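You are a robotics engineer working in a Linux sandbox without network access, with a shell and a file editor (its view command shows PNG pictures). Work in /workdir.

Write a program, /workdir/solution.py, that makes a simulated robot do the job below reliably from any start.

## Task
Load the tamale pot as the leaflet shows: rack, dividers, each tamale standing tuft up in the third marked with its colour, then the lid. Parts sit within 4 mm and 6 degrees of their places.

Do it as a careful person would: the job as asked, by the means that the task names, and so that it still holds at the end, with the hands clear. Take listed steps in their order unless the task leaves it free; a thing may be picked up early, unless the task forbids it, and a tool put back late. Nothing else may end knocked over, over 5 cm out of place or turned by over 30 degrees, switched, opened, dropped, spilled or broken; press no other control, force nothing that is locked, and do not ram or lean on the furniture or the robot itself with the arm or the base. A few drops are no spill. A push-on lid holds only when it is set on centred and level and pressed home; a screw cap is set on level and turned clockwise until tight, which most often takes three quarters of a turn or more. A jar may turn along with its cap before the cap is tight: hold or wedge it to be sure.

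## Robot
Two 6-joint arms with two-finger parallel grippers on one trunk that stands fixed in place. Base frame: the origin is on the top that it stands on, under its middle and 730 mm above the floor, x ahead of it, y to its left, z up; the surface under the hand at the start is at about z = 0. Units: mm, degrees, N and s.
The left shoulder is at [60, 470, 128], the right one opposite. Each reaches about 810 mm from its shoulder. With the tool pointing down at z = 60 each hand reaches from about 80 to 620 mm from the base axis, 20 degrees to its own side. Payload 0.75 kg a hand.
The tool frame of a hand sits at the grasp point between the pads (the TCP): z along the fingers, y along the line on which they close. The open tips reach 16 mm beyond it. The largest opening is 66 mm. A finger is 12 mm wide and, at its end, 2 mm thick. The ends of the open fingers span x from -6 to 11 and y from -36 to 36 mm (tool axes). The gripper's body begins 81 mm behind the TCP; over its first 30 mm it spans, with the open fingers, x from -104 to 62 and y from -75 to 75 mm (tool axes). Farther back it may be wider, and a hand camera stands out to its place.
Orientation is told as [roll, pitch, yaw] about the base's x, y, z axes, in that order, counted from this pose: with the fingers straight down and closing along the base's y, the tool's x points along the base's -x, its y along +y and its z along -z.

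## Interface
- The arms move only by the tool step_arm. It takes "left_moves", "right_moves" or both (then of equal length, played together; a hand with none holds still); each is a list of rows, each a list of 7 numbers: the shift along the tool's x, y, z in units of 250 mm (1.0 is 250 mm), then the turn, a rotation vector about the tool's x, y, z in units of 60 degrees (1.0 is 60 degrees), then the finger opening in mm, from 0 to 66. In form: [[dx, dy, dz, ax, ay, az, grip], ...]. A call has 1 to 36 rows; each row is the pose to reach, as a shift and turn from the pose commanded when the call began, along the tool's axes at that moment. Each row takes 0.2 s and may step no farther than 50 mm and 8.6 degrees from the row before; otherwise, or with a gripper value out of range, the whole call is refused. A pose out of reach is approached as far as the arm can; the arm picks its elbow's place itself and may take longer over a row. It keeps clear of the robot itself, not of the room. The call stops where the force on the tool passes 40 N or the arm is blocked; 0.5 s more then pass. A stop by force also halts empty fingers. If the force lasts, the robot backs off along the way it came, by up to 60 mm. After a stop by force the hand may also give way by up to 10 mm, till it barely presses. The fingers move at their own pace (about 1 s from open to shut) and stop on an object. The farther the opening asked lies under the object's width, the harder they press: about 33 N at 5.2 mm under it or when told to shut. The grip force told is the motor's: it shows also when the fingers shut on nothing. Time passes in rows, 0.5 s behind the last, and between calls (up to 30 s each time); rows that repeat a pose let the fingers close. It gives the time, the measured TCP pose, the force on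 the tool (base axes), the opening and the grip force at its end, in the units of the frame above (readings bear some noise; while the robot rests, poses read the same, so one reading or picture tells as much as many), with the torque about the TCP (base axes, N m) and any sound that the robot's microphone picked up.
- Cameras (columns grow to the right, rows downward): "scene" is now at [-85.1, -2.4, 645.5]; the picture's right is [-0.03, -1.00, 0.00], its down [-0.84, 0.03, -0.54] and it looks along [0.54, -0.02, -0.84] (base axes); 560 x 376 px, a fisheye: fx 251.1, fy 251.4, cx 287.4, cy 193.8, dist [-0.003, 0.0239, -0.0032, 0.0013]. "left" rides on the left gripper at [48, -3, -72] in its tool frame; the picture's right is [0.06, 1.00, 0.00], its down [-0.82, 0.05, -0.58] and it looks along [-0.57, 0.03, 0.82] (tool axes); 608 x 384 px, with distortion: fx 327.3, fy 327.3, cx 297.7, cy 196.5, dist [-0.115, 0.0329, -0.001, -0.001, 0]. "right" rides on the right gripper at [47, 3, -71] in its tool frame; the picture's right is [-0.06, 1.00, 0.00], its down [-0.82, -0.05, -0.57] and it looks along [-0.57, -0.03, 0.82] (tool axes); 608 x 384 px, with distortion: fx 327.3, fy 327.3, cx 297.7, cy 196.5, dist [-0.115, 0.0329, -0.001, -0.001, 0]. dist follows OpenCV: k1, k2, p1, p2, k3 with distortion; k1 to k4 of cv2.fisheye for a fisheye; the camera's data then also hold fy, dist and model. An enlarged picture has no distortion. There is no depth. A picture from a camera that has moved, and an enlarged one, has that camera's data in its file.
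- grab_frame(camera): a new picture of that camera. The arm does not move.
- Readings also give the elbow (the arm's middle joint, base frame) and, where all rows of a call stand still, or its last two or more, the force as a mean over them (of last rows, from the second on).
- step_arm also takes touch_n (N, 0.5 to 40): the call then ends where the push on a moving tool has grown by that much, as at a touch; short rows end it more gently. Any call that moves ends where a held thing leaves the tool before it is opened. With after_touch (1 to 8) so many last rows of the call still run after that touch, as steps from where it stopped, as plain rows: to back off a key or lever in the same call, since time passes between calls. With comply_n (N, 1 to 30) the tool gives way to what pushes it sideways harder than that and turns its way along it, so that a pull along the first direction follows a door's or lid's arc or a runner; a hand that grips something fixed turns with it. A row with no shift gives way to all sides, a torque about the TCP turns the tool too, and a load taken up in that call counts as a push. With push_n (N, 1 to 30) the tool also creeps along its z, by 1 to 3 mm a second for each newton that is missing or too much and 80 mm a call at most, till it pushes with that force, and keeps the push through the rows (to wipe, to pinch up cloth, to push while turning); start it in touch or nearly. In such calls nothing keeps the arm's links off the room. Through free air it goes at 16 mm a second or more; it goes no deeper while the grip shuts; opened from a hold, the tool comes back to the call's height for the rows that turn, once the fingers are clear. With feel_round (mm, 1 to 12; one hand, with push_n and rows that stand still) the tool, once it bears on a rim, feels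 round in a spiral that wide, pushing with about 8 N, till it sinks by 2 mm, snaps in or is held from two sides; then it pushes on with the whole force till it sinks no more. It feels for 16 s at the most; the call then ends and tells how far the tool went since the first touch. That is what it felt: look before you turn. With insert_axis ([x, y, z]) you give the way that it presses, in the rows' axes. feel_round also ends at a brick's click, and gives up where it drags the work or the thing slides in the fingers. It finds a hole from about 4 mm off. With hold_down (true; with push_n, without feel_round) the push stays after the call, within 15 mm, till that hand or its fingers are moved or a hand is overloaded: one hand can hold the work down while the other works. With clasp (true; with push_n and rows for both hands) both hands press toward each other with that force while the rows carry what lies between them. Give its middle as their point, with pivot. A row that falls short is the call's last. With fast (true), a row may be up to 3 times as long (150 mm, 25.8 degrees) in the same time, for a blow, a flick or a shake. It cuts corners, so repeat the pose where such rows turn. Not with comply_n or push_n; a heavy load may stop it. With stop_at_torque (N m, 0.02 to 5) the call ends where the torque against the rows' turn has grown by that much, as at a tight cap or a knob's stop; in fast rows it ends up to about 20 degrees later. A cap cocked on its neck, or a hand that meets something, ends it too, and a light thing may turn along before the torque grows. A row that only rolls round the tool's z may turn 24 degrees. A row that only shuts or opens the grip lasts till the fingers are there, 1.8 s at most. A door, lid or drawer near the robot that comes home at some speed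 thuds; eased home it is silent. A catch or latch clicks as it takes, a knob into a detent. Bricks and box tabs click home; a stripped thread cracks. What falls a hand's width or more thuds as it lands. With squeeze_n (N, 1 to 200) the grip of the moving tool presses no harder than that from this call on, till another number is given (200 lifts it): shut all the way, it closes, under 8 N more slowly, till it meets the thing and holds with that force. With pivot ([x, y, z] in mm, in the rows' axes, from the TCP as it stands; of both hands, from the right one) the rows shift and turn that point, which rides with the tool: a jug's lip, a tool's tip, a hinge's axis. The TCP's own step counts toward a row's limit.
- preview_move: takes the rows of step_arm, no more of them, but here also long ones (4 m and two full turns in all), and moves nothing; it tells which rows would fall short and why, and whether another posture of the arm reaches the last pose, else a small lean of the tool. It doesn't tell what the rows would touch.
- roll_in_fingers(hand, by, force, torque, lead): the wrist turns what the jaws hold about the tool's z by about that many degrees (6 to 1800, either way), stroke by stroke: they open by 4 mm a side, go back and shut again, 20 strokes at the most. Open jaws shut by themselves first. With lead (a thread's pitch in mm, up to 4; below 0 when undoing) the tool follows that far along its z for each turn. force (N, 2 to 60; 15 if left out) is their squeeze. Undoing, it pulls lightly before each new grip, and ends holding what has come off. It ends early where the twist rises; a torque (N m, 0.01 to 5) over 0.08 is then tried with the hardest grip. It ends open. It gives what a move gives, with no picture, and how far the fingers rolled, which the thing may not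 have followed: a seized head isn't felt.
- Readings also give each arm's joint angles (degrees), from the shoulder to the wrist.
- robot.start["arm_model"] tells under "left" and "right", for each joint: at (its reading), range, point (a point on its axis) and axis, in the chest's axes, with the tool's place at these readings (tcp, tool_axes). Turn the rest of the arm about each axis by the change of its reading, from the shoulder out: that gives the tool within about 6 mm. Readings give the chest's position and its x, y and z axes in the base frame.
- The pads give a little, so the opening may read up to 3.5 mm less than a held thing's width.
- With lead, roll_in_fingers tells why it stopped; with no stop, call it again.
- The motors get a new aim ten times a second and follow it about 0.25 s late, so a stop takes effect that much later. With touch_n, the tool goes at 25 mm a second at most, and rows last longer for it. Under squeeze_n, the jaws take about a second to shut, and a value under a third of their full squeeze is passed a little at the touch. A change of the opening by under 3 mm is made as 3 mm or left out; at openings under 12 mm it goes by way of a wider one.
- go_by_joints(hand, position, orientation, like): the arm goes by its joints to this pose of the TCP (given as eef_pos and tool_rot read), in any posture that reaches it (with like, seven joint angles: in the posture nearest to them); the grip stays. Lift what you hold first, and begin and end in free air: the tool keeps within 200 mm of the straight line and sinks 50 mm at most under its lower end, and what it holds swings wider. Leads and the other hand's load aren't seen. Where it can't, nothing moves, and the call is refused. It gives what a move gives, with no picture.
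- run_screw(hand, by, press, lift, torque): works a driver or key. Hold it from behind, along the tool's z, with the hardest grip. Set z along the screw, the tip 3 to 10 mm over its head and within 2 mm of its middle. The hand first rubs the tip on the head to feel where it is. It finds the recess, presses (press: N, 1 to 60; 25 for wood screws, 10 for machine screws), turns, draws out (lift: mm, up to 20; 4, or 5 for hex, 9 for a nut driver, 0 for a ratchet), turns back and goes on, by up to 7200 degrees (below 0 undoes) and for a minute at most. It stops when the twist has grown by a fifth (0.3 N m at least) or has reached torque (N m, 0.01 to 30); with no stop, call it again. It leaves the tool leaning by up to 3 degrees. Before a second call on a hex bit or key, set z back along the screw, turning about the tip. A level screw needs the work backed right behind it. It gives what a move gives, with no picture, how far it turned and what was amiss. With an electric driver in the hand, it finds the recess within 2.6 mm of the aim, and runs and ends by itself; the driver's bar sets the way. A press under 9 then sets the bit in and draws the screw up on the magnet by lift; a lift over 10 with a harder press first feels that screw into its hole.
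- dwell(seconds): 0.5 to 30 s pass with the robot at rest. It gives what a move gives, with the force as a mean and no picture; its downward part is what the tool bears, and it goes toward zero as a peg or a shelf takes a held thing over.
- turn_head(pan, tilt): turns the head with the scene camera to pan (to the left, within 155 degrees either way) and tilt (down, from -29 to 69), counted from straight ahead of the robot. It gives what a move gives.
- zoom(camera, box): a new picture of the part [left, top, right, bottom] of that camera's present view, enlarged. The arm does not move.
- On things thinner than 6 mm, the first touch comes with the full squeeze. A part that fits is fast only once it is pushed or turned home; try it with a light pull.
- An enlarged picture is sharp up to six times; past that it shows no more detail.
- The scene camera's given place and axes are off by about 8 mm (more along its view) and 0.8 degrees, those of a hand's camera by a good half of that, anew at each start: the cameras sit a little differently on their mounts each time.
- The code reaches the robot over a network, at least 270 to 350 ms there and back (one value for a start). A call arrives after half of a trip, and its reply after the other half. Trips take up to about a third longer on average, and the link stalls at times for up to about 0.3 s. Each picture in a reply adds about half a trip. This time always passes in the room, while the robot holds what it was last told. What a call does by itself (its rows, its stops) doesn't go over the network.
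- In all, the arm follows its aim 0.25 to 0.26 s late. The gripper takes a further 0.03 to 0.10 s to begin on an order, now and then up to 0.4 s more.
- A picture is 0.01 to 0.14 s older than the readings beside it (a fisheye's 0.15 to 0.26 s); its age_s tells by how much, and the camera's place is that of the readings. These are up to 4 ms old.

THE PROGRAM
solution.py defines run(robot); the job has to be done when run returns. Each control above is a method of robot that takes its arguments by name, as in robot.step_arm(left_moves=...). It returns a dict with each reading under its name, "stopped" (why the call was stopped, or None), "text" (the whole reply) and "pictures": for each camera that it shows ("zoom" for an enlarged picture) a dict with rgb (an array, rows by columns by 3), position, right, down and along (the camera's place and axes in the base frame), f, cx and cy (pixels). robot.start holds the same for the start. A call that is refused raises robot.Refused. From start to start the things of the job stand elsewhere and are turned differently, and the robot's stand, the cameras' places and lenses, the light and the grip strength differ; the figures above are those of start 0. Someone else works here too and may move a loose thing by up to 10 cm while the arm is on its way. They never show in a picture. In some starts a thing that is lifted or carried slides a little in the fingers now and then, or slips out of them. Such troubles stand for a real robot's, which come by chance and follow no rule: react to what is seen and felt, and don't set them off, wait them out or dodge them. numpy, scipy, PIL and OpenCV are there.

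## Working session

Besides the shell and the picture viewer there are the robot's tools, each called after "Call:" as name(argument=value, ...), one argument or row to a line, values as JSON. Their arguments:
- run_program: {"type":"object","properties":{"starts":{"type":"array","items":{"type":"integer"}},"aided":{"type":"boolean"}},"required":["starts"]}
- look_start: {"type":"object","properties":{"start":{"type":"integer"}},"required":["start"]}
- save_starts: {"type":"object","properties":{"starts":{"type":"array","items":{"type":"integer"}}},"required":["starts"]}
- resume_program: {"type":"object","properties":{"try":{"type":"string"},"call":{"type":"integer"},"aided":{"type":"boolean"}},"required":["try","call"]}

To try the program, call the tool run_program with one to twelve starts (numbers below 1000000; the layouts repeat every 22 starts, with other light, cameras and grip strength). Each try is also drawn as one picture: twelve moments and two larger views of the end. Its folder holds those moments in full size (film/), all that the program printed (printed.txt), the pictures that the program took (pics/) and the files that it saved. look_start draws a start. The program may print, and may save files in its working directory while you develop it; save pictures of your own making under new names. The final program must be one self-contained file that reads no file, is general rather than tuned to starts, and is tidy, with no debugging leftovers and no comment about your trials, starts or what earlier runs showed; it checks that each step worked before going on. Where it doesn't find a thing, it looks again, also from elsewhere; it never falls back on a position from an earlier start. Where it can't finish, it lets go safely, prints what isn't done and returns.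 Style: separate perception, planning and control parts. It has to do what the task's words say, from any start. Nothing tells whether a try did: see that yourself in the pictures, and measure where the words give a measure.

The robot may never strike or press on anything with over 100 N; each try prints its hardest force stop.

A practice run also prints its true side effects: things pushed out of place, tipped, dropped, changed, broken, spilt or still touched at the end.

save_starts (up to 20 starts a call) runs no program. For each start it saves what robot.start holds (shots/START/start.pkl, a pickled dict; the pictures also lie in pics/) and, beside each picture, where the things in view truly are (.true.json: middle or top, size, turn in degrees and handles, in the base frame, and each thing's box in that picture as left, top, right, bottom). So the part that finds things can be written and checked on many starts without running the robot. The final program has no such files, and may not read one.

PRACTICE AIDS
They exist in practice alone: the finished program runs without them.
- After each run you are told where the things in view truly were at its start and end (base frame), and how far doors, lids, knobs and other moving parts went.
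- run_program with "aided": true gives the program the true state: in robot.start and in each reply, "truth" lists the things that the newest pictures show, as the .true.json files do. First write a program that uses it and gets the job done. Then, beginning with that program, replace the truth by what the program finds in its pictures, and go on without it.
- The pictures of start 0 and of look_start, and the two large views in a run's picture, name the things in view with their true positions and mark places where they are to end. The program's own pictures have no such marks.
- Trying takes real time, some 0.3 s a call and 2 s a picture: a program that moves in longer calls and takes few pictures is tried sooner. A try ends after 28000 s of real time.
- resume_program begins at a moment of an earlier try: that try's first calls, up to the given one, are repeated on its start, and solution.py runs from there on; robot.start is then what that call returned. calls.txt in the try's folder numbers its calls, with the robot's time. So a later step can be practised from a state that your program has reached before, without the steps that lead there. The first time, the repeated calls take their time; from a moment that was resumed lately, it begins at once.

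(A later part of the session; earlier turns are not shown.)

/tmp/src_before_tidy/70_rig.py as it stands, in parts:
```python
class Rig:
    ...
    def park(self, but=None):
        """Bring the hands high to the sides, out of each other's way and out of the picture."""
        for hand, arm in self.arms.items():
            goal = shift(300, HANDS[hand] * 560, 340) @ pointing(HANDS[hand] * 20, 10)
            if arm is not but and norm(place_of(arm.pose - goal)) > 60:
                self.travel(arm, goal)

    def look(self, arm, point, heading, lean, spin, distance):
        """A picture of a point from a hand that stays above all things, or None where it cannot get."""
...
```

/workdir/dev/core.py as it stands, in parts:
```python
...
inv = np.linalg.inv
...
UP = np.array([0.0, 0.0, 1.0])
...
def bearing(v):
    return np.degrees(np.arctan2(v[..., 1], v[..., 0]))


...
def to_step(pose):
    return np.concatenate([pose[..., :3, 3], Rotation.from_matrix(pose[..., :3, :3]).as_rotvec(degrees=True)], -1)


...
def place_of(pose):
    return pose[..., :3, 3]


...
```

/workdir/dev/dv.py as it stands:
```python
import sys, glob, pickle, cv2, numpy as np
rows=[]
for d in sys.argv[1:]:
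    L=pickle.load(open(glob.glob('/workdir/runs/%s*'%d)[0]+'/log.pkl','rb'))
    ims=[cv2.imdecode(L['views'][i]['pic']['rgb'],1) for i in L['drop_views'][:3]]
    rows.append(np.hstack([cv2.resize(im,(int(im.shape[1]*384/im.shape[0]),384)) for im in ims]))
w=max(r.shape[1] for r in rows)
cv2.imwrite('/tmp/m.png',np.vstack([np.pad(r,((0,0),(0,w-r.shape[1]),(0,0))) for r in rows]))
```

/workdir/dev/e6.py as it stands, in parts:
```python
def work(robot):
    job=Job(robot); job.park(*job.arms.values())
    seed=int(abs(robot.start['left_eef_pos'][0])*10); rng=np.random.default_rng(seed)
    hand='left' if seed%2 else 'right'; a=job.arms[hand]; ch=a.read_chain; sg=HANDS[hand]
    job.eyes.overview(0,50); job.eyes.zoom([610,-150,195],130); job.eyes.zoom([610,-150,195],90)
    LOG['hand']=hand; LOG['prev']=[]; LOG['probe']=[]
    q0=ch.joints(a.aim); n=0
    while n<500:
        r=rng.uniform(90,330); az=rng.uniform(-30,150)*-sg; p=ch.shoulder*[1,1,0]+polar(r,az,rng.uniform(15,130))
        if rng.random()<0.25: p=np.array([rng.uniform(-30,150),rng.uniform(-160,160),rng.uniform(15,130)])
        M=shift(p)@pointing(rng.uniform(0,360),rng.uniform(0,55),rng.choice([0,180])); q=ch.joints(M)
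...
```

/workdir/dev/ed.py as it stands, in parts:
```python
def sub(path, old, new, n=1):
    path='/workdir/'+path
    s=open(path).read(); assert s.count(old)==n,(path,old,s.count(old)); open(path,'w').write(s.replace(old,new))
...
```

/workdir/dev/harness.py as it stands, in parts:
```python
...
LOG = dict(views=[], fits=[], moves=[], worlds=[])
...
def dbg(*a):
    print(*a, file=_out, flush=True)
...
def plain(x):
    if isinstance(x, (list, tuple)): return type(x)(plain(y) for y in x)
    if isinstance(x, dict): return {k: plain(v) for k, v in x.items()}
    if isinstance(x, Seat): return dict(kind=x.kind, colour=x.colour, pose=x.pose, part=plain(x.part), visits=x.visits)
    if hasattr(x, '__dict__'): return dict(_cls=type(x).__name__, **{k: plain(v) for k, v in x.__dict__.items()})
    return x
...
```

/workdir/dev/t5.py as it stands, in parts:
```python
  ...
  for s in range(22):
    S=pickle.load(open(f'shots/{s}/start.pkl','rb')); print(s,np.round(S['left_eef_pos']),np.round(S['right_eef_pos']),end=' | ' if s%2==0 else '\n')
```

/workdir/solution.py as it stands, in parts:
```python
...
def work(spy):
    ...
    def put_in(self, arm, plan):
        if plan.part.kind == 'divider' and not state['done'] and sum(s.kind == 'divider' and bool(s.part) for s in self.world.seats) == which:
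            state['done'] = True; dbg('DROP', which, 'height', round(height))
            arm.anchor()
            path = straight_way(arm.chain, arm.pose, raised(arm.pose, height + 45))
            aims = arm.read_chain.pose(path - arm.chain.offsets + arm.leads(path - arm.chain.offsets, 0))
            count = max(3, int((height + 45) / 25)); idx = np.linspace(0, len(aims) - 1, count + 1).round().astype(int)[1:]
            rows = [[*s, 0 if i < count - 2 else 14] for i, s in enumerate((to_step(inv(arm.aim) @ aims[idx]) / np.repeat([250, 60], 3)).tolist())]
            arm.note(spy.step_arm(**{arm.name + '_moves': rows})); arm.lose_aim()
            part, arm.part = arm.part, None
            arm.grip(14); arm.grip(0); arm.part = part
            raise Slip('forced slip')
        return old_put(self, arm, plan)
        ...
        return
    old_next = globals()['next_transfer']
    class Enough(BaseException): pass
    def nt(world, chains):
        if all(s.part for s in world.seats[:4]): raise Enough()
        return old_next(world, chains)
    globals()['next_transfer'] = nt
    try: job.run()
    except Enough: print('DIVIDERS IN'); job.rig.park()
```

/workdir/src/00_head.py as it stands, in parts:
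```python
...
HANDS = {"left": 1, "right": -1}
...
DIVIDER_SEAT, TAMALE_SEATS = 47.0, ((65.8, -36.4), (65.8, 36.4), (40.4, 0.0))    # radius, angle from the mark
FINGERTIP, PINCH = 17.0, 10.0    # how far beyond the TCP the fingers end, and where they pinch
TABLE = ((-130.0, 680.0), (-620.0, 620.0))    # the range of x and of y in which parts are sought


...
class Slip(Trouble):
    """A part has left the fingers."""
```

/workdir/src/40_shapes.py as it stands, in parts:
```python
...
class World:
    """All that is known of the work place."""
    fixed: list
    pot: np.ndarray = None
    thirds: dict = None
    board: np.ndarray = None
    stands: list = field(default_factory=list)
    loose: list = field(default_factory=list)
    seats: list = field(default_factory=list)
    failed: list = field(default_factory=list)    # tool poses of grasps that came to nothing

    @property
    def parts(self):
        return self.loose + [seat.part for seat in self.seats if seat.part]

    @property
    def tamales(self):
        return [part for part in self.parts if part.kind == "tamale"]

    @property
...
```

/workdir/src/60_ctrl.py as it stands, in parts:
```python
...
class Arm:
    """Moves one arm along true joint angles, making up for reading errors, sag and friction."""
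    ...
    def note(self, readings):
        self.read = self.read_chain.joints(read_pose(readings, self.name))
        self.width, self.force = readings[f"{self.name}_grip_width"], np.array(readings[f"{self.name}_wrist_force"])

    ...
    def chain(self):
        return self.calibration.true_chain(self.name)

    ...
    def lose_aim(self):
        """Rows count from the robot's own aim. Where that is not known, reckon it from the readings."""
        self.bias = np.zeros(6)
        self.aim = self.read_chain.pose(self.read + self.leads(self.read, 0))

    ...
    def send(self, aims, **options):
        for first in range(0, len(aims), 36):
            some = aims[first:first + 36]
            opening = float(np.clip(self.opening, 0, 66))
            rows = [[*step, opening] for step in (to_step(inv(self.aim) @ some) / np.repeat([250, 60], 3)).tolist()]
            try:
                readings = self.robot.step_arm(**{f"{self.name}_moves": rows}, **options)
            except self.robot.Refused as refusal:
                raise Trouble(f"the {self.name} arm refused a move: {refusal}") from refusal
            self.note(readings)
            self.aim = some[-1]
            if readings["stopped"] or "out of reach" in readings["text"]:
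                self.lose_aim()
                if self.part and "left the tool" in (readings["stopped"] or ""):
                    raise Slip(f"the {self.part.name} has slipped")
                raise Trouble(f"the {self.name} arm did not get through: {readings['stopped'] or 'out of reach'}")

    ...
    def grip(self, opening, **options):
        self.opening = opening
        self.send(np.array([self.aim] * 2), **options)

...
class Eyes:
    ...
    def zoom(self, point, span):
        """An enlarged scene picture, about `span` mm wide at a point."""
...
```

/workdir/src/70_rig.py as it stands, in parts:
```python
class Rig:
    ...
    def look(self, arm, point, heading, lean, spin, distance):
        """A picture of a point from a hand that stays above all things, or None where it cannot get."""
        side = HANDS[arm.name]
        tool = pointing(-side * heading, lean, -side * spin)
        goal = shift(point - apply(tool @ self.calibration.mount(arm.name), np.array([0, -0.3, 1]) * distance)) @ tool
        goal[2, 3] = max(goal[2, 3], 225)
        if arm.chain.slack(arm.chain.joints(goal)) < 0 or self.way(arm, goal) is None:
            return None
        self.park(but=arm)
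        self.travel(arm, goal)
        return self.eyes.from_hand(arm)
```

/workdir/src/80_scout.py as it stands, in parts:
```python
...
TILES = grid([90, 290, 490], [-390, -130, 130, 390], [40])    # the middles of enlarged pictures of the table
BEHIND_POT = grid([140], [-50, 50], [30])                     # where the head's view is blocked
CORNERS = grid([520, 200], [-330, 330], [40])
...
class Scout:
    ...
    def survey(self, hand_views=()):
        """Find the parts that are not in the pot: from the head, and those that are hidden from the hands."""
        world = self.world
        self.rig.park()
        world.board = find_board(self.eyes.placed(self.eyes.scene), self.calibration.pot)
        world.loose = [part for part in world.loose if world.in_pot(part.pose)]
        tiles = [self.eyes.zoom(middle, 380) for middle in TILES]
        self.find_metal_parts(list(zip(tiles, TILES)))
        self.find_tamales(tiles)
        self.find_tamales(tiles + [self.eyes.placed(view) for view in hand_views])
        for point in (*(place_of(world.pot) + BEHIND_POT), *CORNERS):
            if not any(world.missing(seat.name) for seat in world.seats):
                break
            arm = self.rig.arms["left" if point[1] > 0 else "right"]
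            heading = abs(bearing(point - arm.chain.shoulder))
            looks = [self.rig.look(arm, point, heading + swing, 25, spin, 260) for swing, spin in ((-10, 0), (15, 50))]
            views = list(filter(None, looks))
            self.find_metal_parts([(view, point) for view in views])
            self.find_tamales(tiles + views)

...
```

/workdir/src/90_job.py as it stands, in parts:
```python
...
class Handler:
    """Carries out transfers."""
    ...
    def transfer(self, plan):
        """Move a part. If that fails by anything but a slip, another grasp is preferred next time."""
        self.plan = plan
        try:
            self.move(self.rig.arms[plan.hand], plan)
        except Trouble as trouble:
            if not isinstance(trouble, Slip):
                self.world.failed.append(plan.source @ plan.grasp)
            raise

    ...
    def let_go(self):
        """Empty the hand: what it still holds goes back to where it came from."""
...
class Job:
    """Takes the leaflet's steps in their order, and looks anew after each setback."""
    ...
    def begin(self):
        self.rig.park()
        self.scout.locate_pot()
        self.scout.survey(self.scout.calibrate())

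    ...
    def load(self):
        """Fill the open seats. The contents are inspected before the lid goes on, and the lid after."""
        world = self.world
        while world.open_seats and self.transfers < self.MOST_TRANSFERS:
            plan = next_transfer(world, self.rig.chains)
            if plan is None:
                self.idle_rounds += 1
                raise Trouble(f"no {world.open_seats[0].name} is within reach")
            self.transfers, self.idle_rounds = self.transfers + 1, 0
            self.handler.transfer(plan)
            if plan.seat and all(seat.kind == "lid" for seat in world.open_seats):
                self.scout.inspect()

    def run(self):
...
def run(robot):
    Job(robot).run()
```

```bash
cd /workdir; cp -r src /tmp/src_027; python3 - <<'E'
import sys; sys.path.insert(0,'dev')
from ed import sub
sub('src/70_rig.py','''        side = HANDS[arm.name]
        tool = pointing''','''        side, arm.opening = HANDS[arm.name], WIDEST
        tool = pointing''',1)
sub('src/00_head.py','''FINGERTIP, PINCH = 17.0, 10.0    # how far beyond the TCP the fingers end, and where they pinch
''','''FINGERTIP, PINCH = 17.0, 10.0    # how far beyond the TCP the fingers end, and where they pinch
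WIDEST = 66.0                    # the largest opening
''',1)
sub('src/60_ctrl.py','np.clip(self.opening, 0, 66)','np.clip(self.opening, 0, WIDEST)',1)
sub('src/40_shapes.py','''    failed: list = field(default_factory=list)    # tool poses of grasps that came to nothing
''','''    failed: list = field(default_factory=list)    # tool poses of grasps that came to nothing
    losses: list = field(default_factory=list)    # places near which a part has been lost, the latest first
''',1)
sub('src/80_scout.py','for point in (*(place_of(world.pot) + BEHIND_POT), *CORNERS):','for point in (*world.losses[:2], *(place_of(world.pot) + BEHIND_POT), *CORNERS):',1)
sub('src/90_job.py','''            if not isinstance(trouble, Slip):
                self.world.failed.append(plan.source @ plan.grasp)
''','''            self.world.losses.insert(0, place_of(self.rig.arms[plan.hand].pose) * [1, 1, 0] + 30 * UP)
            if not isinstance(trouble, Slip):
                self.world.failed.append(plan.source @ plan.grasp)
''',1)
E
cat > dev/drop.py <<'E'

# ---- forced drop of a divider (development only) ----
STOP_AFTER_DROP = True
def work(spy):
    seed = int(abs(spy.start['right_eef_pos'][0]) * 10 + abs(spy.start['left_eef_pos'][0]) * 1000) 
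    rng = np.random.default_rng(seed); which = int(rng.choice([0, 1, 2, 2])); row = int(rng.choice([2, 3, 4, 4, 5]))
    job = Job(spy); state = dict(done=False, armed=False)
    old_put, old_send = Handler.put_in, Arm.send
    def put_in(self, arm, plan):
        state['armed'] = plan.part.kind == 'divider' and not state['done'] and sum(s.kind == 'divider' and bool(s.part) for s in self.world.seats) == which
        return old_put(self, arm, plan)
    def send(arm, aims, **options):
        if state['armed'] and len(aims) >= row + 1:
            state['armed'], state['done'] = False, True; dbg('DROP', which, 'row', row, 'of', len(aims))
            rows = [[*s, 0 if i < row - 1 else 14] for i, s in enumerate((to_step(inv(arm.aim) @ aims[:row + 2]) / np.repeat([250, 60], 3)).tolist())]
            arm.note(spy.step_arm(**{arm.name + '_moves': rows})); arm.lose_aim()
            part, arm.part = arm.part, None
            arm.grip(0); arm.part = part
            raise Slip('forced slip')
        return old_send(arm, aims, **options)
    Handler.put_in, Arm.send = put_in, send
    if STOP_AFTER_DROP:
        job.begin()
        try: job.load()
        except Trouble as t: dbg('trouble', t)
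        job.handler.let_go(); job.rig.park()
        LOG['drop_views'] = []; point = job.world.losses[0]; LOG['loss'] = point
        job.world.loose = [p for p in job.world.loose]
        for v in [job.rig.eyes.zoom(point, 380)]: LOG['drop_views'].append(v.index)
        arm = job.rig.arms['right']
        for swing, spin in ((-10, 0), (15, 50), (-25, -50)):
            v = job.rig.look(arm, point, abs(bearing(point - arm.chain.shoulder)) + swing, 25, spin, 260)
            if v: LOG['drop_views'].append(v.index)
        job.rig.park()
        for m in TILES[[4, 5, 8, 9]]: LOG['drop_views'].append(job.rig.eyes.zoom(m, 380).index)
        LOG['worlds'].append((spy.n, plain(job.world)))
        T = {tuple(t['centre']): t for i in LOG['drop_views'] for t in LOG['views'][i]['truth'] if t['name'] == 'divider'}
        for t in T.values(): dbg('TRUTH', t)
        return
    old_next = globals()['next_transfer']
    class Enough(BaseException): pass
    def nt(world, chains):
        if all(s.part for s in world.seats[:4]): raise Enough()
        return old_next(world, chains)
    globals()['next_transfer'] = nt
    try: job.run()
    except Enough: print('DIVIDERS IN'); job.rig.park()
E
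dev/build.sh drop
```

```text
(no output)
```

Call:
run_program(
  starts=[142,143,144,145,146,147,148,149,150,151,152,153],
  aided=true,
)

```text
start 142: the program ran to its end; ended at 274 s after 170 calls; force stops 0; side effects: none; picture: runs/029_start142/film.png
truly, at the start (base frame, mm): steaming rack middle [249.0, 213.0, 63.0], turned -90.0 degrees; divider middle [447.0, -170.0, 58.0], turned 0.0 degrees; divider middle [447.0, -240.0, 58.0], turned 0.0 degrees; divider middle [447.0, -310.0, 58.0], turned 0.0 degrees; green tamale middle [73.0, -138.0, 20.0], turned -90.0 degrees; green tamale middle [63.0, -265.0, 50.0], turned 114.0 degrees; green tamale middle [163.0, -52.0, 59.0], turned 74.0 degrees; red tamale middle [-8.0, -261.0, 50.0], turned -163.0 degrees; red tamale middle [358.0, -358.0, 59.0], turned -77.0 degrees; pink tamale middle [249.0, -382.0, 59.0], turned 139.0 degrees; pink tamale middle [272.0, -172.0, 59.0], turned -121.0 degrees; pink tamale middle [342.0, -242.0, 59.0], turned -74.0 degrees; tamale pot lid middle [420.0, 290.0, 31.0], turned -90.0 degrees; milk fudge middle [230.0, 701.0, 9.0], turned 176.0 degrees; tamale pot middle [332.0, -2.0, 80.0], turned -90.0 degrees; coconut bar middle [90.0, 691.0, 9.0], turned -175.0 degrees
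truly, at the end (base frame, mm): steaming rack middle [333.0, -2.0, 67.0], turned -90.0 degrees; divider middle [447.0, -170.0, 58.0], turned 0.0 degrees; divider middle [343.0, -175.0, 10.0], turned 103.0 degrees; divider middle [380.0, -1.0, 88.0], turned 0.0 degrees; green tamale middle [73.0, -138.0, 20.0], turned -90.0 degrees; green tamale middle [63.0, -265.0, 50.0], turned 114.0 degrees; green tamale middle [163.0, -52.0, 59.0], turned 74.0 degrees; red tamale middle [-8.0, -261.0, 50.0], turned -163.0 degrees; red tamale middle [462.0, -48.0, 59.0], turned 175.0 degrees; red tamale middle [358.0, -358.0, 59.0], turned -77.0 degrees; pink tamale middle [249.0, -382.0, 59.0], turned 139.0 degrees; pink tamale middle [272.0, -172.0, 59.0], turned -121.0 degrees; pink tamale middle [342.0, -242.0, 59.0], turned -74.0 degrees; tamale pot lid middle [420.0, 290.0, 31.0], turned -90.0 degrees; milk fudge middle [230.0, 701.0, 9.0], turned 176.0 degrees; coconut bar middle [90.0, 691.0, 9.0], turned -175.0 degrees
truly, parts that move: pink gift box right inner wall turns from 90 (shut) to 0 (open) degrees: 0 at the start, 0 to 0 on the way, 0 at the end

start 143: the program ran to its end; ended at 278 s after 171 calls; force stops 0; side effects: none; picture: runs/029_start143/film.png
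truly, at the start (base frame, mm): steaming rack middle [177.0, 242.0, 61.0], turned -83.0 degrees; divider middle [447.0, -170.0, 58.0], turned 0.0 degrees; divider middle [447.0, -240.0, 58.0], turned 0.0 degrees; divider middle [447.0, -310.0, 58.0], turned 0.0 degrees; green tamale middle [94.0, -174.0, 50.0], turned 96.0 degrees; green tamale middle [259.0, -207.0, 59.0], turned -98.0 degrees; green tamale middle [272.0, -312.0, 59.0], turned 4.0 degrees; red tamale middle [74.0, -306.0, 50.0], turned 85.0 degrees; red tamale middle [450.0, -472.0, 20.0], turned -2.0 degrees; pink tamale middle [271.0, -378.0, 59.0], turned 98.0 degrees; pink tamale middle [201.0, -380.0, 59.0], turned 124.0 degrees; pink tamale middle [353.0, -274.0, 59.0], turned -155.0 degrees; tamale pot lid middle [420.0, 290.0, 31.0], turned -90.0 degrees; milk fudge middle [230.0, 701.0, 9.0], turned 176.0 degrees; tamale pot middle [332.0, -2.0, 80.0], turned -90.0 degrees
truly, at the end (base frame, mm): steaming rack middle [332.0, -2.0, 67.0], turned -90.0 degrees; divider middle [447.0, -169.0, 58.0], turned 0.0 degrees; divider middle [440.0, -190.0, 53.0], turned 0.0 degrees; divider middle [381.0, -2.0, 88.0], turned 0.0 degrees; green tamale middle [94.0, -174.0, 50.0], turned 96.0 degrees; green tamale middle [259.0, -207.0, 59.0], turned -98.0 degrees; green tamale middle [272.0, -312.0, 59.0], turned 4.0 degrees; red tamale middle [74.0, -306.0, 50.0], turned 85.0 degrees; red tamale middle [467.0, 27.0, 59.0], turned 56.0 degrees; red tamale middle [450.0, -472.0, 20.0], turned -2.0 degrees; pink tamale middle [271.0, -378.0, 59.0], turned 98.0 degrees; pink tamale middle [201.0, -380.0, 59.0], turned 124.0 degrees; pink tamale middle [353.0, -274.0, 59.0], turned -155.0 degrees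; tamale pot lid middle [420.0, 290.0, 31.0], turned -90.0 degrees; milk fudge middle [230.0, 701.0, 9.0], turned 176.0 degrees; coconut bar middle [90.0, 691.0, 9.0], turned -175.0 degrees
truly, parts that move: pink gift box right inner wall turns from 90 (shut) to 0 (open) degrees: 0 at the start, 0 to 0 on the way, 0 at the end

start 144: the program ran to its end; ended at 312 s after 198 calls; force stops 0; side effects: none; picture: runs/029_start144/film.png
truly, at the start (base frame, mm): steaming rack middle [168.0, 268.0, 58.0], turned 98.0 degrees; divider middle [447.0, -170.0, 58.0], turned 0.0 degrees; divider middle [447.0, -240.0, 58.0], turned 0.0 degrees; divider middle [447.0, -310.0, 58.0], turned 0.0 degrees; green tamale middle [189.0, -142.0, 59.0], turned 127.0 degrees; green tamale middle [249.0, -247.0, 59.0], turned -69.0 degrees; green tamale middle [72.0, -311.0, 20.0], turned -88.0 degrees; red tamale middle [175.0, 4.0, 59.0], turned 44.0 degrees; red tamale middle [342.0, -172.0, 59.0], turned 98.0 degrees; red tamale middle [363.0, -358.0, 59.0], turned 69.0 degrees; pink tamale middle [49.0, -128.0, 50.0], turned -97.0 degrees; pink tamale middle [272.0, -172.0, 59.0], turned -121.0 degrees; pink tamale middle [446.0, -363.0, 59.0], turned 160.0 degrees; tamale pot lid middle [420.0, 290.0, 31.0], turned -90.0 degrees; milk fudge middle [230.0, 701.0, 9.0], turned 176.0 degrees; coconut bar middle [90.0, 691.0, 9.0], turned -175.0 degrees
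truly, at the end (base frame, mm): steaming rack middle [332.0, -1.0, 67.0], turned 150.0 degrees; divider middle [439.0, -118.0, 20.0], turned 0.0 degrees; divider middle [310.0, 38.0, 88.0], turned 120.0 degrees; divider middle [380.0, -1.0, 88.0], turned -1.0 degrees; green tamale middle [189.0, -142.0, 59.0], turned 127.0 degrees; green tamale middle [249.0, -247.0, 59.0], turned -69.0 degrees; green tamale middle [72.0, -311.0, 20.0], turned -88.0 degrees; red tamale middle [175.0, 4.0, 59.0], turned 44.0 degrees; red tamale middle [342.0, -172.0, 59.0], turned 98.0 degrees; red tamale middle [363.0, -358.0, 59.0], turned 69.0 degrees; pink tamale middle [49.0, -128.0, 50.0], turned -97.0 degrees; pink tamale middle [272.0, -172.0, 59.0], turned -121.0 degrees; pink tamale middle [446.0, -363.0, 59.0], turned 160.0 degrees; tamale pot lid middle [420.0, 290.0, 31.0], turned -90.0 degrees; milk fudge middle [230.0, 701.0, 9.0], turned 176.0 degrees; coconut bar middle [90.0, 691.0, 9.0], turned -175.0 degrees

start 145: the program ran to its end; ended at 332 s after 212 calls; force stops 0; side effects: none; picture: runs/029_start145/film.png
truly, at the start (base frame, mm): steaming rack middle [249.0, 213.0, 63.0], turned -90.0 degrees; divider middle [447.0, -170.0, 58.0], turned 0.0 degrees; divider middle [447.0, -240.0, 58.0], turned 0.0 degrees; divider middle [447.0, -310.0, 58.0], turned 0.0 degrees; green tamale middle [228.0, -466.0, 19.0], turned 179.0 degrees; green tamale middle [297.0, -235.0, 59.0], turned 140.0 degrees; green tamale middle [79.0, -161.0, 50.0], turned -41.0 degrees; red tamale middle [178.0, -98.0, 59.0], turned 101.0 degrees; red tamale middle [476.0, -114.0, 59.0], turned 60.0 degrees; red tamale middle [593.0, -350.0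, 19.0], turned 92.0 degrees; pink tamale middle [87.0, 49.0, 50.0], turned -63.0 degrees; pink tamale middle [293.0, -319.0, 59.0], turned 144.0 degrees; pink tamale middle [432.0, -366.0, 59.0], turned -59.0 degrees; tamale pot lid middle [420.0, 290.0, 31.0], turned -90.0 degrees; milk fudge middle [230.0, 701.0, 9.0], turned 176.0 degrees; tamale pot middle [332.0, -2.0, 80.0], turned -90.0 degrees
truly, at the end (base frame, mm): steaming rack middle [335.0, -5.0, 67.0], turned -90.0 degrees; divider middle [387.0, -128.0, 37.0], turned 25.0 degrees; divider middle [310.0, 38.0, 88.0], turned 120.0 degrees; divider middle [380.0, -4.0, 88.0], turned 0.0 degrees; green tamale middle [228.0, -466.0, 19.0], turned 179.0 degrees; green tamale middle [297.0, -235.0, 59.0], turned 140.0 degrees; green tamale middle [79.0, -161.0, 50.0], turned -41.0 degrees; red tamale middle [178.0, -98.0, 59.0], turned 101.0 degrees; red tamale middle [476.0, -114.0, 59.0], turned 60.0 degrees; red tamale middle [593.0, -350.0, 19.0], turned 92.0 degrees; pink tamale middle [87.0, 49.0, 50.0], turned -63.0 degrees; pink tamale middle [293.0, -319.0, 59.0], turned 144.0 degrees; pink tamale middle [432.0, -366.0, 59.0], turned -59.0 degrees; tamale pot lid middle [420.0, 290.0, 31.0], turned -90.0 degrees; milk fudge middle [230.0, 701.0, 9.0], turned 176.0 degrees; coconut bar middle [90.0, 691.0, 9.0], turned -175.0 degrees

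start 146: the program ran to its end; ended at 308 s after 201 calls; force stops 0; side effects: none; picture: runs/029_start146/film.png
truly, at the start (base frame, mm): steaming rack middle [218.0, 244.0, 63.0], turned 5.0 degrees; divider middle [447.0, -170.0, 58.0], turned 0.0 degrees; divider middle [447.0, -240.0, 58.0], turned 0.0 degrees; divider middle [447.0, -310.0, 58.0], turned 0.0 degrees; green tamale middle [23.0, -164.0, 50.0], turned 171.0 degrees; green tamale middle [262.0, -475.0, 19.0], turned 176.0 degrees; green tamale middle [201.0, -51.0, 59.0], turned -172.0 degrees; red tamale middle [200.0, -172.0, 59.0], turned -144.0 degrees; red tamale middle [480.0, -92.0, 59.0], turned -161.0 degrees; red tamale middle [495.0, -352.0, 59.0], turned 84.0 degrees; pink tamale middle [251.0, -251.0, 59.0], turned -145.0 degrees; pink tamale middle [60.0, -98.0, 50.0], turned 153.0 degrees; pink tamale middle [368.0, -286.0, 59.0], turned 4.0 degrees; tamale pot lid middle [452.0, 325.0, 31.0], turned -89.0 degrees; milk fudge middle [230.0, 701.0, 9.0], turned 176.0 degrees; coconut bar middle [90.0, 691.0, 9.0], turned -175.0 degrees
truly, at the end (base frame, mm): steaming rack middle [332.0, 2.0, 67.0], turned 29.0 degrees; divider middle [386.0, -126.0, 33.0], turned 25.0 degrees; divider middle [310.0, 42.0, 88.0], turned 118.0 degrees; divider middle [372.0, 3.0, 88.0], turned 1.0 degrees; green tamale middle [23.0, -164.0, 50.0], turned 171.0 degrees; green tamale middle [262.0, -475.0, 19.0], turned 176.0 degrees; green tamale middle [201.0, -51.0, 59.0], turned -172.0 degrees; red tamale middle [200.0, -172.0, 59.0], turned -144.0 degrees; red tamale middle [480.0, -92.0, 59.0], turned -161.0 degrees; red tamale middle [495.0, -352.0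, 59.0], turned 84.0 degrees; pink tamale middle [251.0, -251.0, 59.0], turned -145.0 degrees; pink tamale middle [60.0, -98.0, 50.0], turned 153.0 degrees; pink tamale middle [368.0, -286.0, 59.0], turned 4.0 degrees; tamale pot lid middle [452.0, 325.0, 31.0], turned -89.0 degrees; milk fudge middle [230.0, 701.0, 9.0], turned 176.0 degrees; coconut bar middle [90.0, 691.0, 9.0], turned -175.0 degrees

start 147: the program ran to its end; ended at 230 s after 139 calls; force stops 0; side effects: none; picture: runs/029_start147/film.png
truly, at the start (base frame, mm): steaming rack middle [249.0, 213.0, 63.0], turned -90.0 degrees; divider middle [447.0, -170.0, 58.0], turned 0.0 degrees; divider middle [447.0, -240.0, 58.0], turned 0.0 degrees; divider middle [447.0, -310.0, 58.0], turned 0.0 degrees; green tamale middle [262.0, -268.0, 59.0], turned 159.0 degrees; green tamale middle [197.0, -77.0, 59.0], turned 136.0 degrees; green tamale middle [71.0, -136.0, 20.0], turned 90.0 degrees; red tamale middle [174.0, -240.0, 59.0], turned 13.0 degrees; red tamale middle [466.0, 90.0, 59.0], turned -77.0 degrees; red tamale middle [274.0, -476.0, 20.0], turned 0.0 degrees; pink tamale middle [174.0, -324.0, 59.0], turned 164.0 degrees; pink tamale middle [203.0, -478.0, 19.0], turned -5.0 degrees; pink tamale middle [376.0, -476.0, 19.0], turned -176.0 degrees; tamale pot lid middle [420.0, 290.0, 31.0], turned -90.0 degrees; milk fudge middle [230.0, 701.0, 9.0], turned 176.0 degrees; tamale pot middle [332.0, -2.0, 80.0], turned -90.0 degrees
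truly, at the end (base frame, mm): steaming rack middle [332.0, -3.0, 67.0], turned -90.0 degrees; divider middle [447.0, -170.0, 58.0], turned 0.0 degrees; divider middle [447.0, -239.0, 58.0], turned 0.0 degrees; divider middle [441.0, -245.0, 76.0], turned 4.0 degrees; green tamale middle [262.0, -268.0, 59.0], turned 159.0 degrees; green tamale middle [197.0, -77.0, 59.0], turned 136.0 degrees; green tamale middle [71.0, -136.0, 20.0], turned 90.0 degrees; red tamale middle [174.0, -240.0, 59.0], turned 13.0 degrees; red tamale middle [466.0, 90.0, 59.0], turned -77.0 degrees; red tamale middle [274.0, -476.0, 20.0], turned 0.0 degrees; pink tamale middle [174.0, -324.0, 59.0], turned 164.0 degrees; pink tamale middle [203.0, -478.0, 19.0], turned -5.0 degrees; pink tamale middle [376.0, -476.0, 19.0], turned -176.0 degrees; tamale pot lid middle [420.0, 290.0, 31.0], turned -90.0 degrees; milk fudge middle [230.0, 701.0, 9.0], turned 176.0 degrees; coconut bar middle [90.0, 691.0, 9.0], turned -175.0 degrees

start 148: the program ran to its end; ended at 186 s after 104 calls; force stops 0; side effects: none; picture: runs/029_start148/film.png
truly, at the start (base frame, mm): steaming rack middle [162.0, 276.0, 60.0], turned -127.0 degrees; divider middle [447.0, -170.0, 58.0], turned 0.0 degrees; divider middle [447.0, -240.0, 58.0], turned 0.0 degrees; divider middle [447.0, -310.0, 58.0], turned 0.0 degrees; green tamale middle [78.0, -118.0, 19.0], turned -83.0 degrees; green tamale middle [66.0, -258.0, 50.0], turned 102.0 degrees; green tamale middle [66.0, -82.0, 50.0], turned 159.0 degrees; red tamale middle [276.0, -324.0, 59.0], turned -27.0 degrees; red tamale middle [477.0, 112.0, 59.0], turned -55.0 degrees; red tamale middle [355.0, -412.0,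 50.0], turned -128.0 degrees; pink tamale middle [191.0, -344.0, 59.0], turned 49.0 degrees; pink tamale middle [308.0, -182.0, 59.0], turned 13.0 degrees; pink tamale middle [342.0, -242.0, 59.0], turned -74.0 degrees; tamale pot lid middle [490.0, 351.0, 31.0], turned -161.0 degrees; tamale pot middle [332.0, -2.0, 80.0], turned -90.0 degrees; milk fudge middle [230.0, 701.0, 9.0], turned 176.0 degrees
truly, at the end (base frame, mm): steaming rack middle [185.0, 244.0, 61.0], turned -116.0 degrees; divider middle [447.0, -170.0, 58.0], turned 0.0 degrees; divider middle [447.0, -240.0, 58.0], turned 0.0 degrees; divider middle [447.0, -310.0, 58.0], turned 0.0 degrees; green tamale middle [78.0, -118.0, 19.0], turned -83.0 degrees; green tamale middle [66.0, -258.0, 50.0], turned 102.0 degrees; green tamale middle [66.0, -82.0, 50.0], turned 159.0 degrees; red tamale middle [276.0, -324.0, 59.0], turned -27.0 degrees; red tamale middle [477.0, 112.0, 59.0], turned -55.0 degrees; red tamale middle [355.0, -412.0, 50.0], turned -128.0 degrees; pink tamale middle [191.0, -344.0, 59.0], turned 49.0 degrees; pink tamale middle [308.0, -182.0, 59.0], turned 13.0 degrees; pink tamale middle [342.0, -242.0, 59.0], turned -74.0 degrees; tamale pot lid middle [490.0, 351.0, 31.0], turned -161.0 degrees; milk fudge middle [230.0, 701.0, 9.0], turned 176.0 degrees; coconut bar middle [90.0, 691.0, 9.0], turned -175.0 degrees

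start 149: the program ran to its end; ended at 231 s after 137 calls; force stops 0; side effects: none; picture: runs/029_start149/film.png
truly, at the start (base frame, mm): steaming rack middle [162.0, 248.0, 58.0], turned 99.0 degrees; divider middle [447.0, -170.0, 58.0], turned 0.0 degrees; divider middle [447.0, -240.0, 58.0], turned 0.0 degrees; divider middle [447.0, -310.0, 58.0], turned 0.0 degrees; green tamale middle [218.0, -203.0, 59.0], turned 30.0 degrees; green tamale middle [167.0, -102.0, 59.0], turned 115.0 degrees; green tamale middle [60.0, -205.0, 50.0], turned 73.0 degrees; red tamale middle [215.0, -466.0, 19.0], turned 1.0 degrees; red tamale middle [332.0, -374.0, 59.0], turned -32.0 degrees; pink tamale middle [296.0, -167.0, 59.0], turned -179.0 degrees; pink tamale middle [178.0, 78.0, 59.0], turned 37.0 degrees; pink tamale middle [423.0, -477.0, 20.0], turned -179.0 degrees; tamale pot lid middle [410.0, 350.0, 31.0], turned -23.0 degrees; milk fudge middle [230.0, 701.0, 9.0], turned 176.0 degrees; tamale pot middle [332.0, -2.0, 80.0], turned -90.0 degrees; coconut bar middle [90.0, 691.0, 9.0], turned -175.0 degrees
truly, at the end (base frame, mm): steaming rack middle [331.0, -2.0, 67.0], turned 150.0 degrees; divider middle [447.0, -170.0, 58.0], turned 0.0 degrees; divider middle [447.0, -239.0, 58.0], turned 0.0 degrees; divider middle [446.0, -257.0, 55.0], turned 0.0 degrees; green tamale middle [218.0, -203.0, 59.0], turned 30.0 degrees; green tamale middle [167.0, -102.0, 59.0], turned 115.0 degrees; green tamale middle [60.0, -205.0, 50.0], turned 73.0 degrees; red tamale middle [215.0, -466.0, 19.0], turned 1.0 degrees; red tamale middle [475.0, -8.0, 59.0], turned 32.0 degrees; red tamale middle [332.0, -374.0, 59.0],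 turned -32.0 degrees; pink tamale middle [296.0, -167.0, 59.0], turned -179.0 degrees; pink tamale middle [178.0, 78.0, 59.0], turned 37.0 degrees; pink tamale middle [423.0, -477.0, 20.0], turned -179.0 degrees; tamale pot lid middle [410.0, 350.0, 31.0], turned -22.0 degrees; milk fudge middle [230.0, 701.0, 9.0], turned 176.0 degrees; coconut bar middle [90.0, 691.0, 9.0], turned -175.0 degrees
truly, parts that move: pink gift box right inner wall turns from 90 (shut) to 0 (open) degrees: 0 at the start, 0 to 0 on the way, 0 at the end

start 150: the program ran to its end; ended at 310 s after 202 calls; force stops 0; side effects: none; picture: runs/029_start150/film.png
truly, at the start (base frame, mm): steaming rack middle [187.0, 251.0, 61.0], turned 150.0 degrees; divider middle [447.0, -170.0, 58.0], turned 0.0 degrees; divider middle [447.0, -240.0, 58.0], turned 0.0 degrees; divider middle [447.0, -310.0, 58.0], turned 0.0 degrees; green tamale middle [164.0, -220.0, 59.0], turned -69.0 degrees; green tamale middle [177.0, -13.0, 59.0], turned -69.0 degrees; green tamale middle [167.0, -106.0, 59.0], turned 29.0 degrees; red tamale middle [276.0, -230.0, 59.0], turned 64.0 degrees; red tamale middle [445.0, -376.0, 59.0], turned 49.0 degrees; pink tamale middle [187.0, -334.0, 59.0], turned 161.0 degrees; pink tamale middle [190.0, 55.0, 59.0], turned -75.0 degrees; pink tamale middle [323.0, -370.0, 59.0], turned -63.0 degrees; tamale pot lid middle [420.0, 290.0, 31.0], turned -90.0 degrees; tamale pot middle [332.0, -2.0, 80.0], turned -90.0 degrees; milk fudge middle [230.0, 701.0, 9.0], turned 176.0 degrees; steamer board middle [337.0, -2.0, 14.0], turned -90.0 degrees
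truly, at the end (base frame, mm): steaming rack middle [332.0, -2.0, 67.0], turned 150.0 degrees; divider middle [392.0, -125.0, 35.0], turned 25.0 degrees; divider middle [308.0, 40.0, 88.0], turned 120.0 degrees; divider middle [380.0, -2.0, 88.0], turned 0.0 degrees; green tamale middle [164.0, -220.0, 59.0], turned -69.0 degrees; green tamale middle [177.0, -13.0, 59.0], turned -69.0 degrees; green tamale middle [167.0, -106.0, 59.0], turned 29.0 degrees; red tamale middle [276.0, -230.0, 59.0], turned 64.0 degrees; red tamale middle [482.0, -26.0, 59.0], turned 35.0 degrees; red tamale middle [445.0, -376.0, 59.0], turned 49.0 degrees; pink tamale middle [187.0, -334.0, 59.0], turned 161.0 degrees; pink tamale middle [190.0, 55.0, 59.0], turned -75.0 degrees; pink tamale middle [323.0, -370.0, 59.0], turned -63.0 degrees; tamale pot lid middle [420.0, 290.0, 31.0], turned -90.0 degrees; milk fudge middle [230.0, 701.0, 9.0], turned 176.0 degrees; coconut bar middle [90.0, 691.0, 9.0], turned -175.0 degrees
truly, parts that move: pink gift box right inner wall turns from 90 (shut) to 0 (open) degrees: 0 at the start, 0 to 0 on the way, 0 at the end

start 151: the program ran to its end; ended at 355 s after 247 calls; force stops 0; side effects: none; picture: runs/029_start151/film.png
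truly, at the start (base frame, mm): steaming rack middle [249.0, 213.0, 63.0], turned -90.0 degrees; divider middle [447.0, -170.0, 58.0], turned 0.0 degrees; divider middle [447.0, -240.0, 58.0], turned 0.0 degrees; divider middle [447.0, -310.0, 58.0], turned 0.0 degrees; green tamale middle [173.0, 72.0, 59.0], turned -4.0 degrees; green tamale middle [6.0, -263.0, 50.0], turned -138.0 degrees; green tamale middle [254.0, -327.0, 59.0], turned -150.0 degrees; red tamale middle [90.0, -54.0, 50.0], turned 115.0 degrees; red tamale middle [483.0, -113.0, 59.0], turned 88.0 degrees; red tamale middle [342.0, -312.0, 59.0], turned 145.0 degrees; pink tamale middle [94.0, -297.0, 50.0], turned -152.0 degrees; pink tamale middle [82.0, 105.0, 50.0], turned 44.0 degrees; pink tamale middle [287.0, -470.0, 20.0], turned 1.0 degrees; tamale pot lid middle [420.0, 290.0, 31.0], turned -90.0 degrees; milk fudge middle [230.0, 701.0, 9.0], turned 176.0 degrees; coconut bar middle [90.0, 691.0, 9.0], turned -175.0 degrees
truly, at the end (base frame, mm): steaming rack middle [333.0, -1.0, 67.0], turned -90.0 degrees; divider middle [426.0, -143.0, 24.0], turned -60.0 degrees; divider middle [308.0, 40.0, 88.0], turned 121.0 degrees; divider middle [379.0, -1.0, 88.0], turned 0.0 degrees; green tamale middle [173.0, 72.0, 59.0], turned -4.0 degrees; green tamale middle [6.0, -263.0, 50.0], turned -138.0 degrees; green tamale middle [254.0, -327.0, 59.0], turned -150.0 degrees; red tamale middle [90.0, -54.0, 50.0], turned 115.0 degrees; red tamale middle [524.0, -98.0, 54.0], turned 97.0 degrees; red tamale middle [342.0, -312.0, 59.0], turned 145.0 degrees; pink tamale middle [94.0, -297.0, 50.0], turned -152.0 degrees; pink tamale middle [82.0, 105.0, 50.0], turned 44.0 degrees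; pink tamale middle [287.0, -470.0, 20.0], turned 1.0 degrees; tamale pot lid middle [420.0, 290.0, 31.0], turned -90.0 degrees; milk fudge middle [230.0, 701.0, 9.0], turned 176.0 degrees; coconut bar middle [90.0, 691.0, 9.0], turned -175.0 degrees

start 152: the program ran to its end; ended at 223 s after 137 calls; force stops 0; side effects: none; picture: runs/029_start152/film.png
truly, at the start (base frame, mm): steaming rack middle [249.0, 213.0, 63.0], turned -90.0 degrees; divider middle [447.0, -170.0, 58.0], turned 0.0 degrees; divider middle [447.0, -240.0, 58.0], turned 0.0 degrees; divider middle [447.0, -310.0, 58.0], turned 0.0 degrees; green tamale middle [79.0, -138.0, 20.0], turned -91.0 degrees; green tamale middle [74.0, 65.0, 50.0], turned -41.0 degrees; green tamale middle [-6.0, -269.0, 50.0], turned 6.0 degrees; red tamale middle [279.0, -381.0, 59.0], turned 0.0 degrees; red tamale middle [354.0, -172.0, 59.0], turned 40.0 degrees; red tamale middle [498.0, -381.0, 59.0], turned -176.0 degrees; pink tamale middle [179.0, -54.0, 59.0], turned -134.0 degrees; pink tamale middle [227.0, -173.0, 59.0], turned 99.0 degrees; pink tamale middle [342.0, -242.0, 59.0], turned -74.0 degrees; tamale pot lid middle [501.0, 330.0, 31.0], turned -84.0 degrees; milk fudge middle [230.0, 701.0, 9.0], turned 176.0 degrees; tamale pot middle [332.0, -2.0, 80.0], turned -90.0 degrees
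truly, at the end (base frame, mm): steaming rack middle [333.0, -2.0, 67.0], turned -90.0 degrees; divider middle [447.0, -170.0, 58.0], turned 0.0 degrees; divider middle [447.0, -240.0, 58.0], turned 0.0 degrees; divider middle [461.0, -310.0, 58.0], turned 0.0 degrees; green tamale middle [79.0, -138.0, 20.0], turned -91.0 degrees; green tamale middle [74.0, 65.0, 50.0], turned -41.0 degrees; green tamale middle [-6.0, -269.0, 50.0], turned 6.0 degrees; red tamale middle [279.0, -381.0, 59.0], turned 0.0 degrees; red tamale middle [354.0, -172.0, 59.0], turned 40.0 degrees; red tamale middle [498.0, -381.0, 59.0], turned -176.0 degrees; pink tamale middle [179.0, -54.0, 59.0], turned -134.0 degrees; pink tamale middle [227.0, -173.0, 59.0], turned 99.0 degrees; pink tamale middle [342.0, -242.0, 59.0], turned -74.0 degrees; tamale pot lid middle [501.0, 330.0, 31.0], turned -84.0 degrees; milk fudge middle [230.0, 701.0, 9.0], turned 176.0 degrees; coconut bar middle [90.0, 691.0, 9.0], turned -175.0 degrees

start 153: the program ran to its end; ended at 317 s after 206 calls; force stops 0; side effects: none; picture: runs/029_start153/film.png
truly, at the start (base frame, mm): steaming rack middle [166.0, 261.0, 61.0], turned -106.0 degrees; divider middle [447.0, -170.0, 58.0], turned 0.0 degrees; divider middle [447.0, -240.0, 58.0], turned 0.0 degrees; divider middle [447.0, -310.0, 58.0], turned 0.0 degrees; green tamale middle [175.0, 35.0, 59.0], turned -49.0 degrees; green tamale middle [235.0, -176.0, 59.0], turned 108.0 degrees; green tamale middle [230.0, -246.0, 59.0], turned -99.0 degrees; red tamale middle [73.0, -251.0, 20.0], turned -90.0 degrees; red tamale middle [475.0, -39.0, 59.0], turned 39.0 degrees; red tamale middle [394.0, -467.0, 19.0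], turned -176.0 degrees; pink tamale middle [207.0, -382.0, 59.0], turned 18.0 degrees; pink tamale middle [68.0, -71.0, 50.0], turned 121.0 degrees; pink tamale middle [344.0, -331.0, 59.0], turned -57.0 degrees; tamale pot lid middle [420.0, 290.0, 31.0], turned -90.0 degrees; milk fudge middle [230.0, 701.0, 9.0], turned 176.0 degrees; coconut bar middle [90.0, 691.0, 9.0], turned -175.0 degrees
truly, at the end (base frame, mm): steaming rack middle [332.0, -2.0, 67.0], turned -90.0 degrees; divider middle [295.0, -153.0, 10.0], turned 19.0 degrees; divider middle [309.0, 38.0, 88.0], turned 120.0 degrees; divider middle [378.0, -1.0, 88.0], turned 0.0 degrees; green tamale middle [175.0, 35.0, 59.0], turned -49.0 degrees; green tamale middle [235.0, -176.0, 59.0], turned 108.0 degrees; green tamale middle [230.0, -246.0, 59.0], turned -99.0 degrees; red tamale middle [73.0, -251.0, 20.0], turned -90.0 degrees; red tamale middle [475.0, -39.0, 59.0], turned 39.0 degrees; red tamale middle [394.0, -467.0, 19.0], turned -176.0 degrees; pink tamale middle [207.0, -382.0, 59.0], turned 18.0 degrees; pink tamale middle [68.0, -71.0, 50.0], turned 121.0 degrees; pink tamale middle [344.0, -331.0, 59.0], turned -57.0 degrees; tamale pot lid middle [420.0, 290.0, 31.0], turned -90.0 degrees; milk fudge middle [230.0, 701.0, 9.0], turned 176.0 degrees; coconut bar middle [90.0, 691.0, 9.0], turned -175.0 degrees
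```

```bash
cd /workdir; for d in runs/029_*; do echo $d $(grep -E "DROP|trouble" $d/debug.txt) ; grep TRUTH $d/debug.txt | grep -v ", 88.0\]" | sed -E "s/.*'centre': (\[[^]]*\]).*'yaw': ([-0-9.]*).*'tilt': ([-0-9.]*).*'foot_top_z': (.*)\}/    \1 yaw \2 tilt \3 \4/" | grep -v "447.0, -\(170\|239\|240\|169\).0, 58" | cut -c1-200; done; sed -i 's/\[:3\]/[:4]/; s/384/280/g' dev/dv.py; python3 dev/dv.py 029_start142 029_start145 029_start149 029_start151 029_start153
```

```text
runs/029_start142 DROP 1 row 5 of 19 trouble forced slip
    [343.0, -175.0, 10.0] yaw 103.0 tilt 90 [9.0, 11.0]
runs/029_start143 DROP 1 row 5 of 19 trouble forced slip
    [440.0, -190.0, 53.0] yaw 0.0 tilt 26 [9.0, 98.0]
runs/029_start144 DROP 2 row 2 of 13 trouble forced slip
    [439.0, -118.0, 20.0] yaw 0.0 tilt 101 [9.0, 30.0]
runs/029_start145 DROP 2 row 4 of 11 trouble forced slip
    [387.0, -128.0, 37.0] yaw 25.0 tilt 57 [9.0, 64.0]
runs/029_start146 DROP 2 row 4 of 11 trouble forced slip
    [386.0, -126.0, 33.0] yaw 25.0 tilt 62 [9.0, 56.0]
runs/029_start147 DROP 0 row 4 of 12 trouble forced slip
    [441.0, -245.0, 76.0] yaw 4.0 tilt 8 [27.0, 124.0]
runs/029_start148 trouble the rack has slipped
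    [447.0, -310.0, 58.0] yaw 0.0 tilt 2 [9.0, 107.0]
runs/029_start149 DROP 0 row 3 of 12 trouble forced slip
    [446.0, -257.0, 55.0] yaw 0.0 tilt 22 [9.0, 101.0]
runs/029_start150 DROP 2 row 4 of 11 trouble forced slip
    [392.0, -125.0, 35.0] yaw 25.0 tilt 60 [9.0, 60.0]
runs/029_start151 DROP 2 row 2 of 11 trouble forced slip
    [426.0, -143.0, 24.0] yaw -60.0 tilt 97 [9.0, 39.0]
runs/029_start152 trouble the divider has slipped
    [461.0, -310.0, 58.0] yaw 0.0 tilt 3 [9.0, 107.0]
runs/029_start153 DROP 2 row 5 of 11 trouble forced slip
    [295.0, -153.0, 10.0] yaw 19.0 tilt 90 [9.0, 11.0]
```

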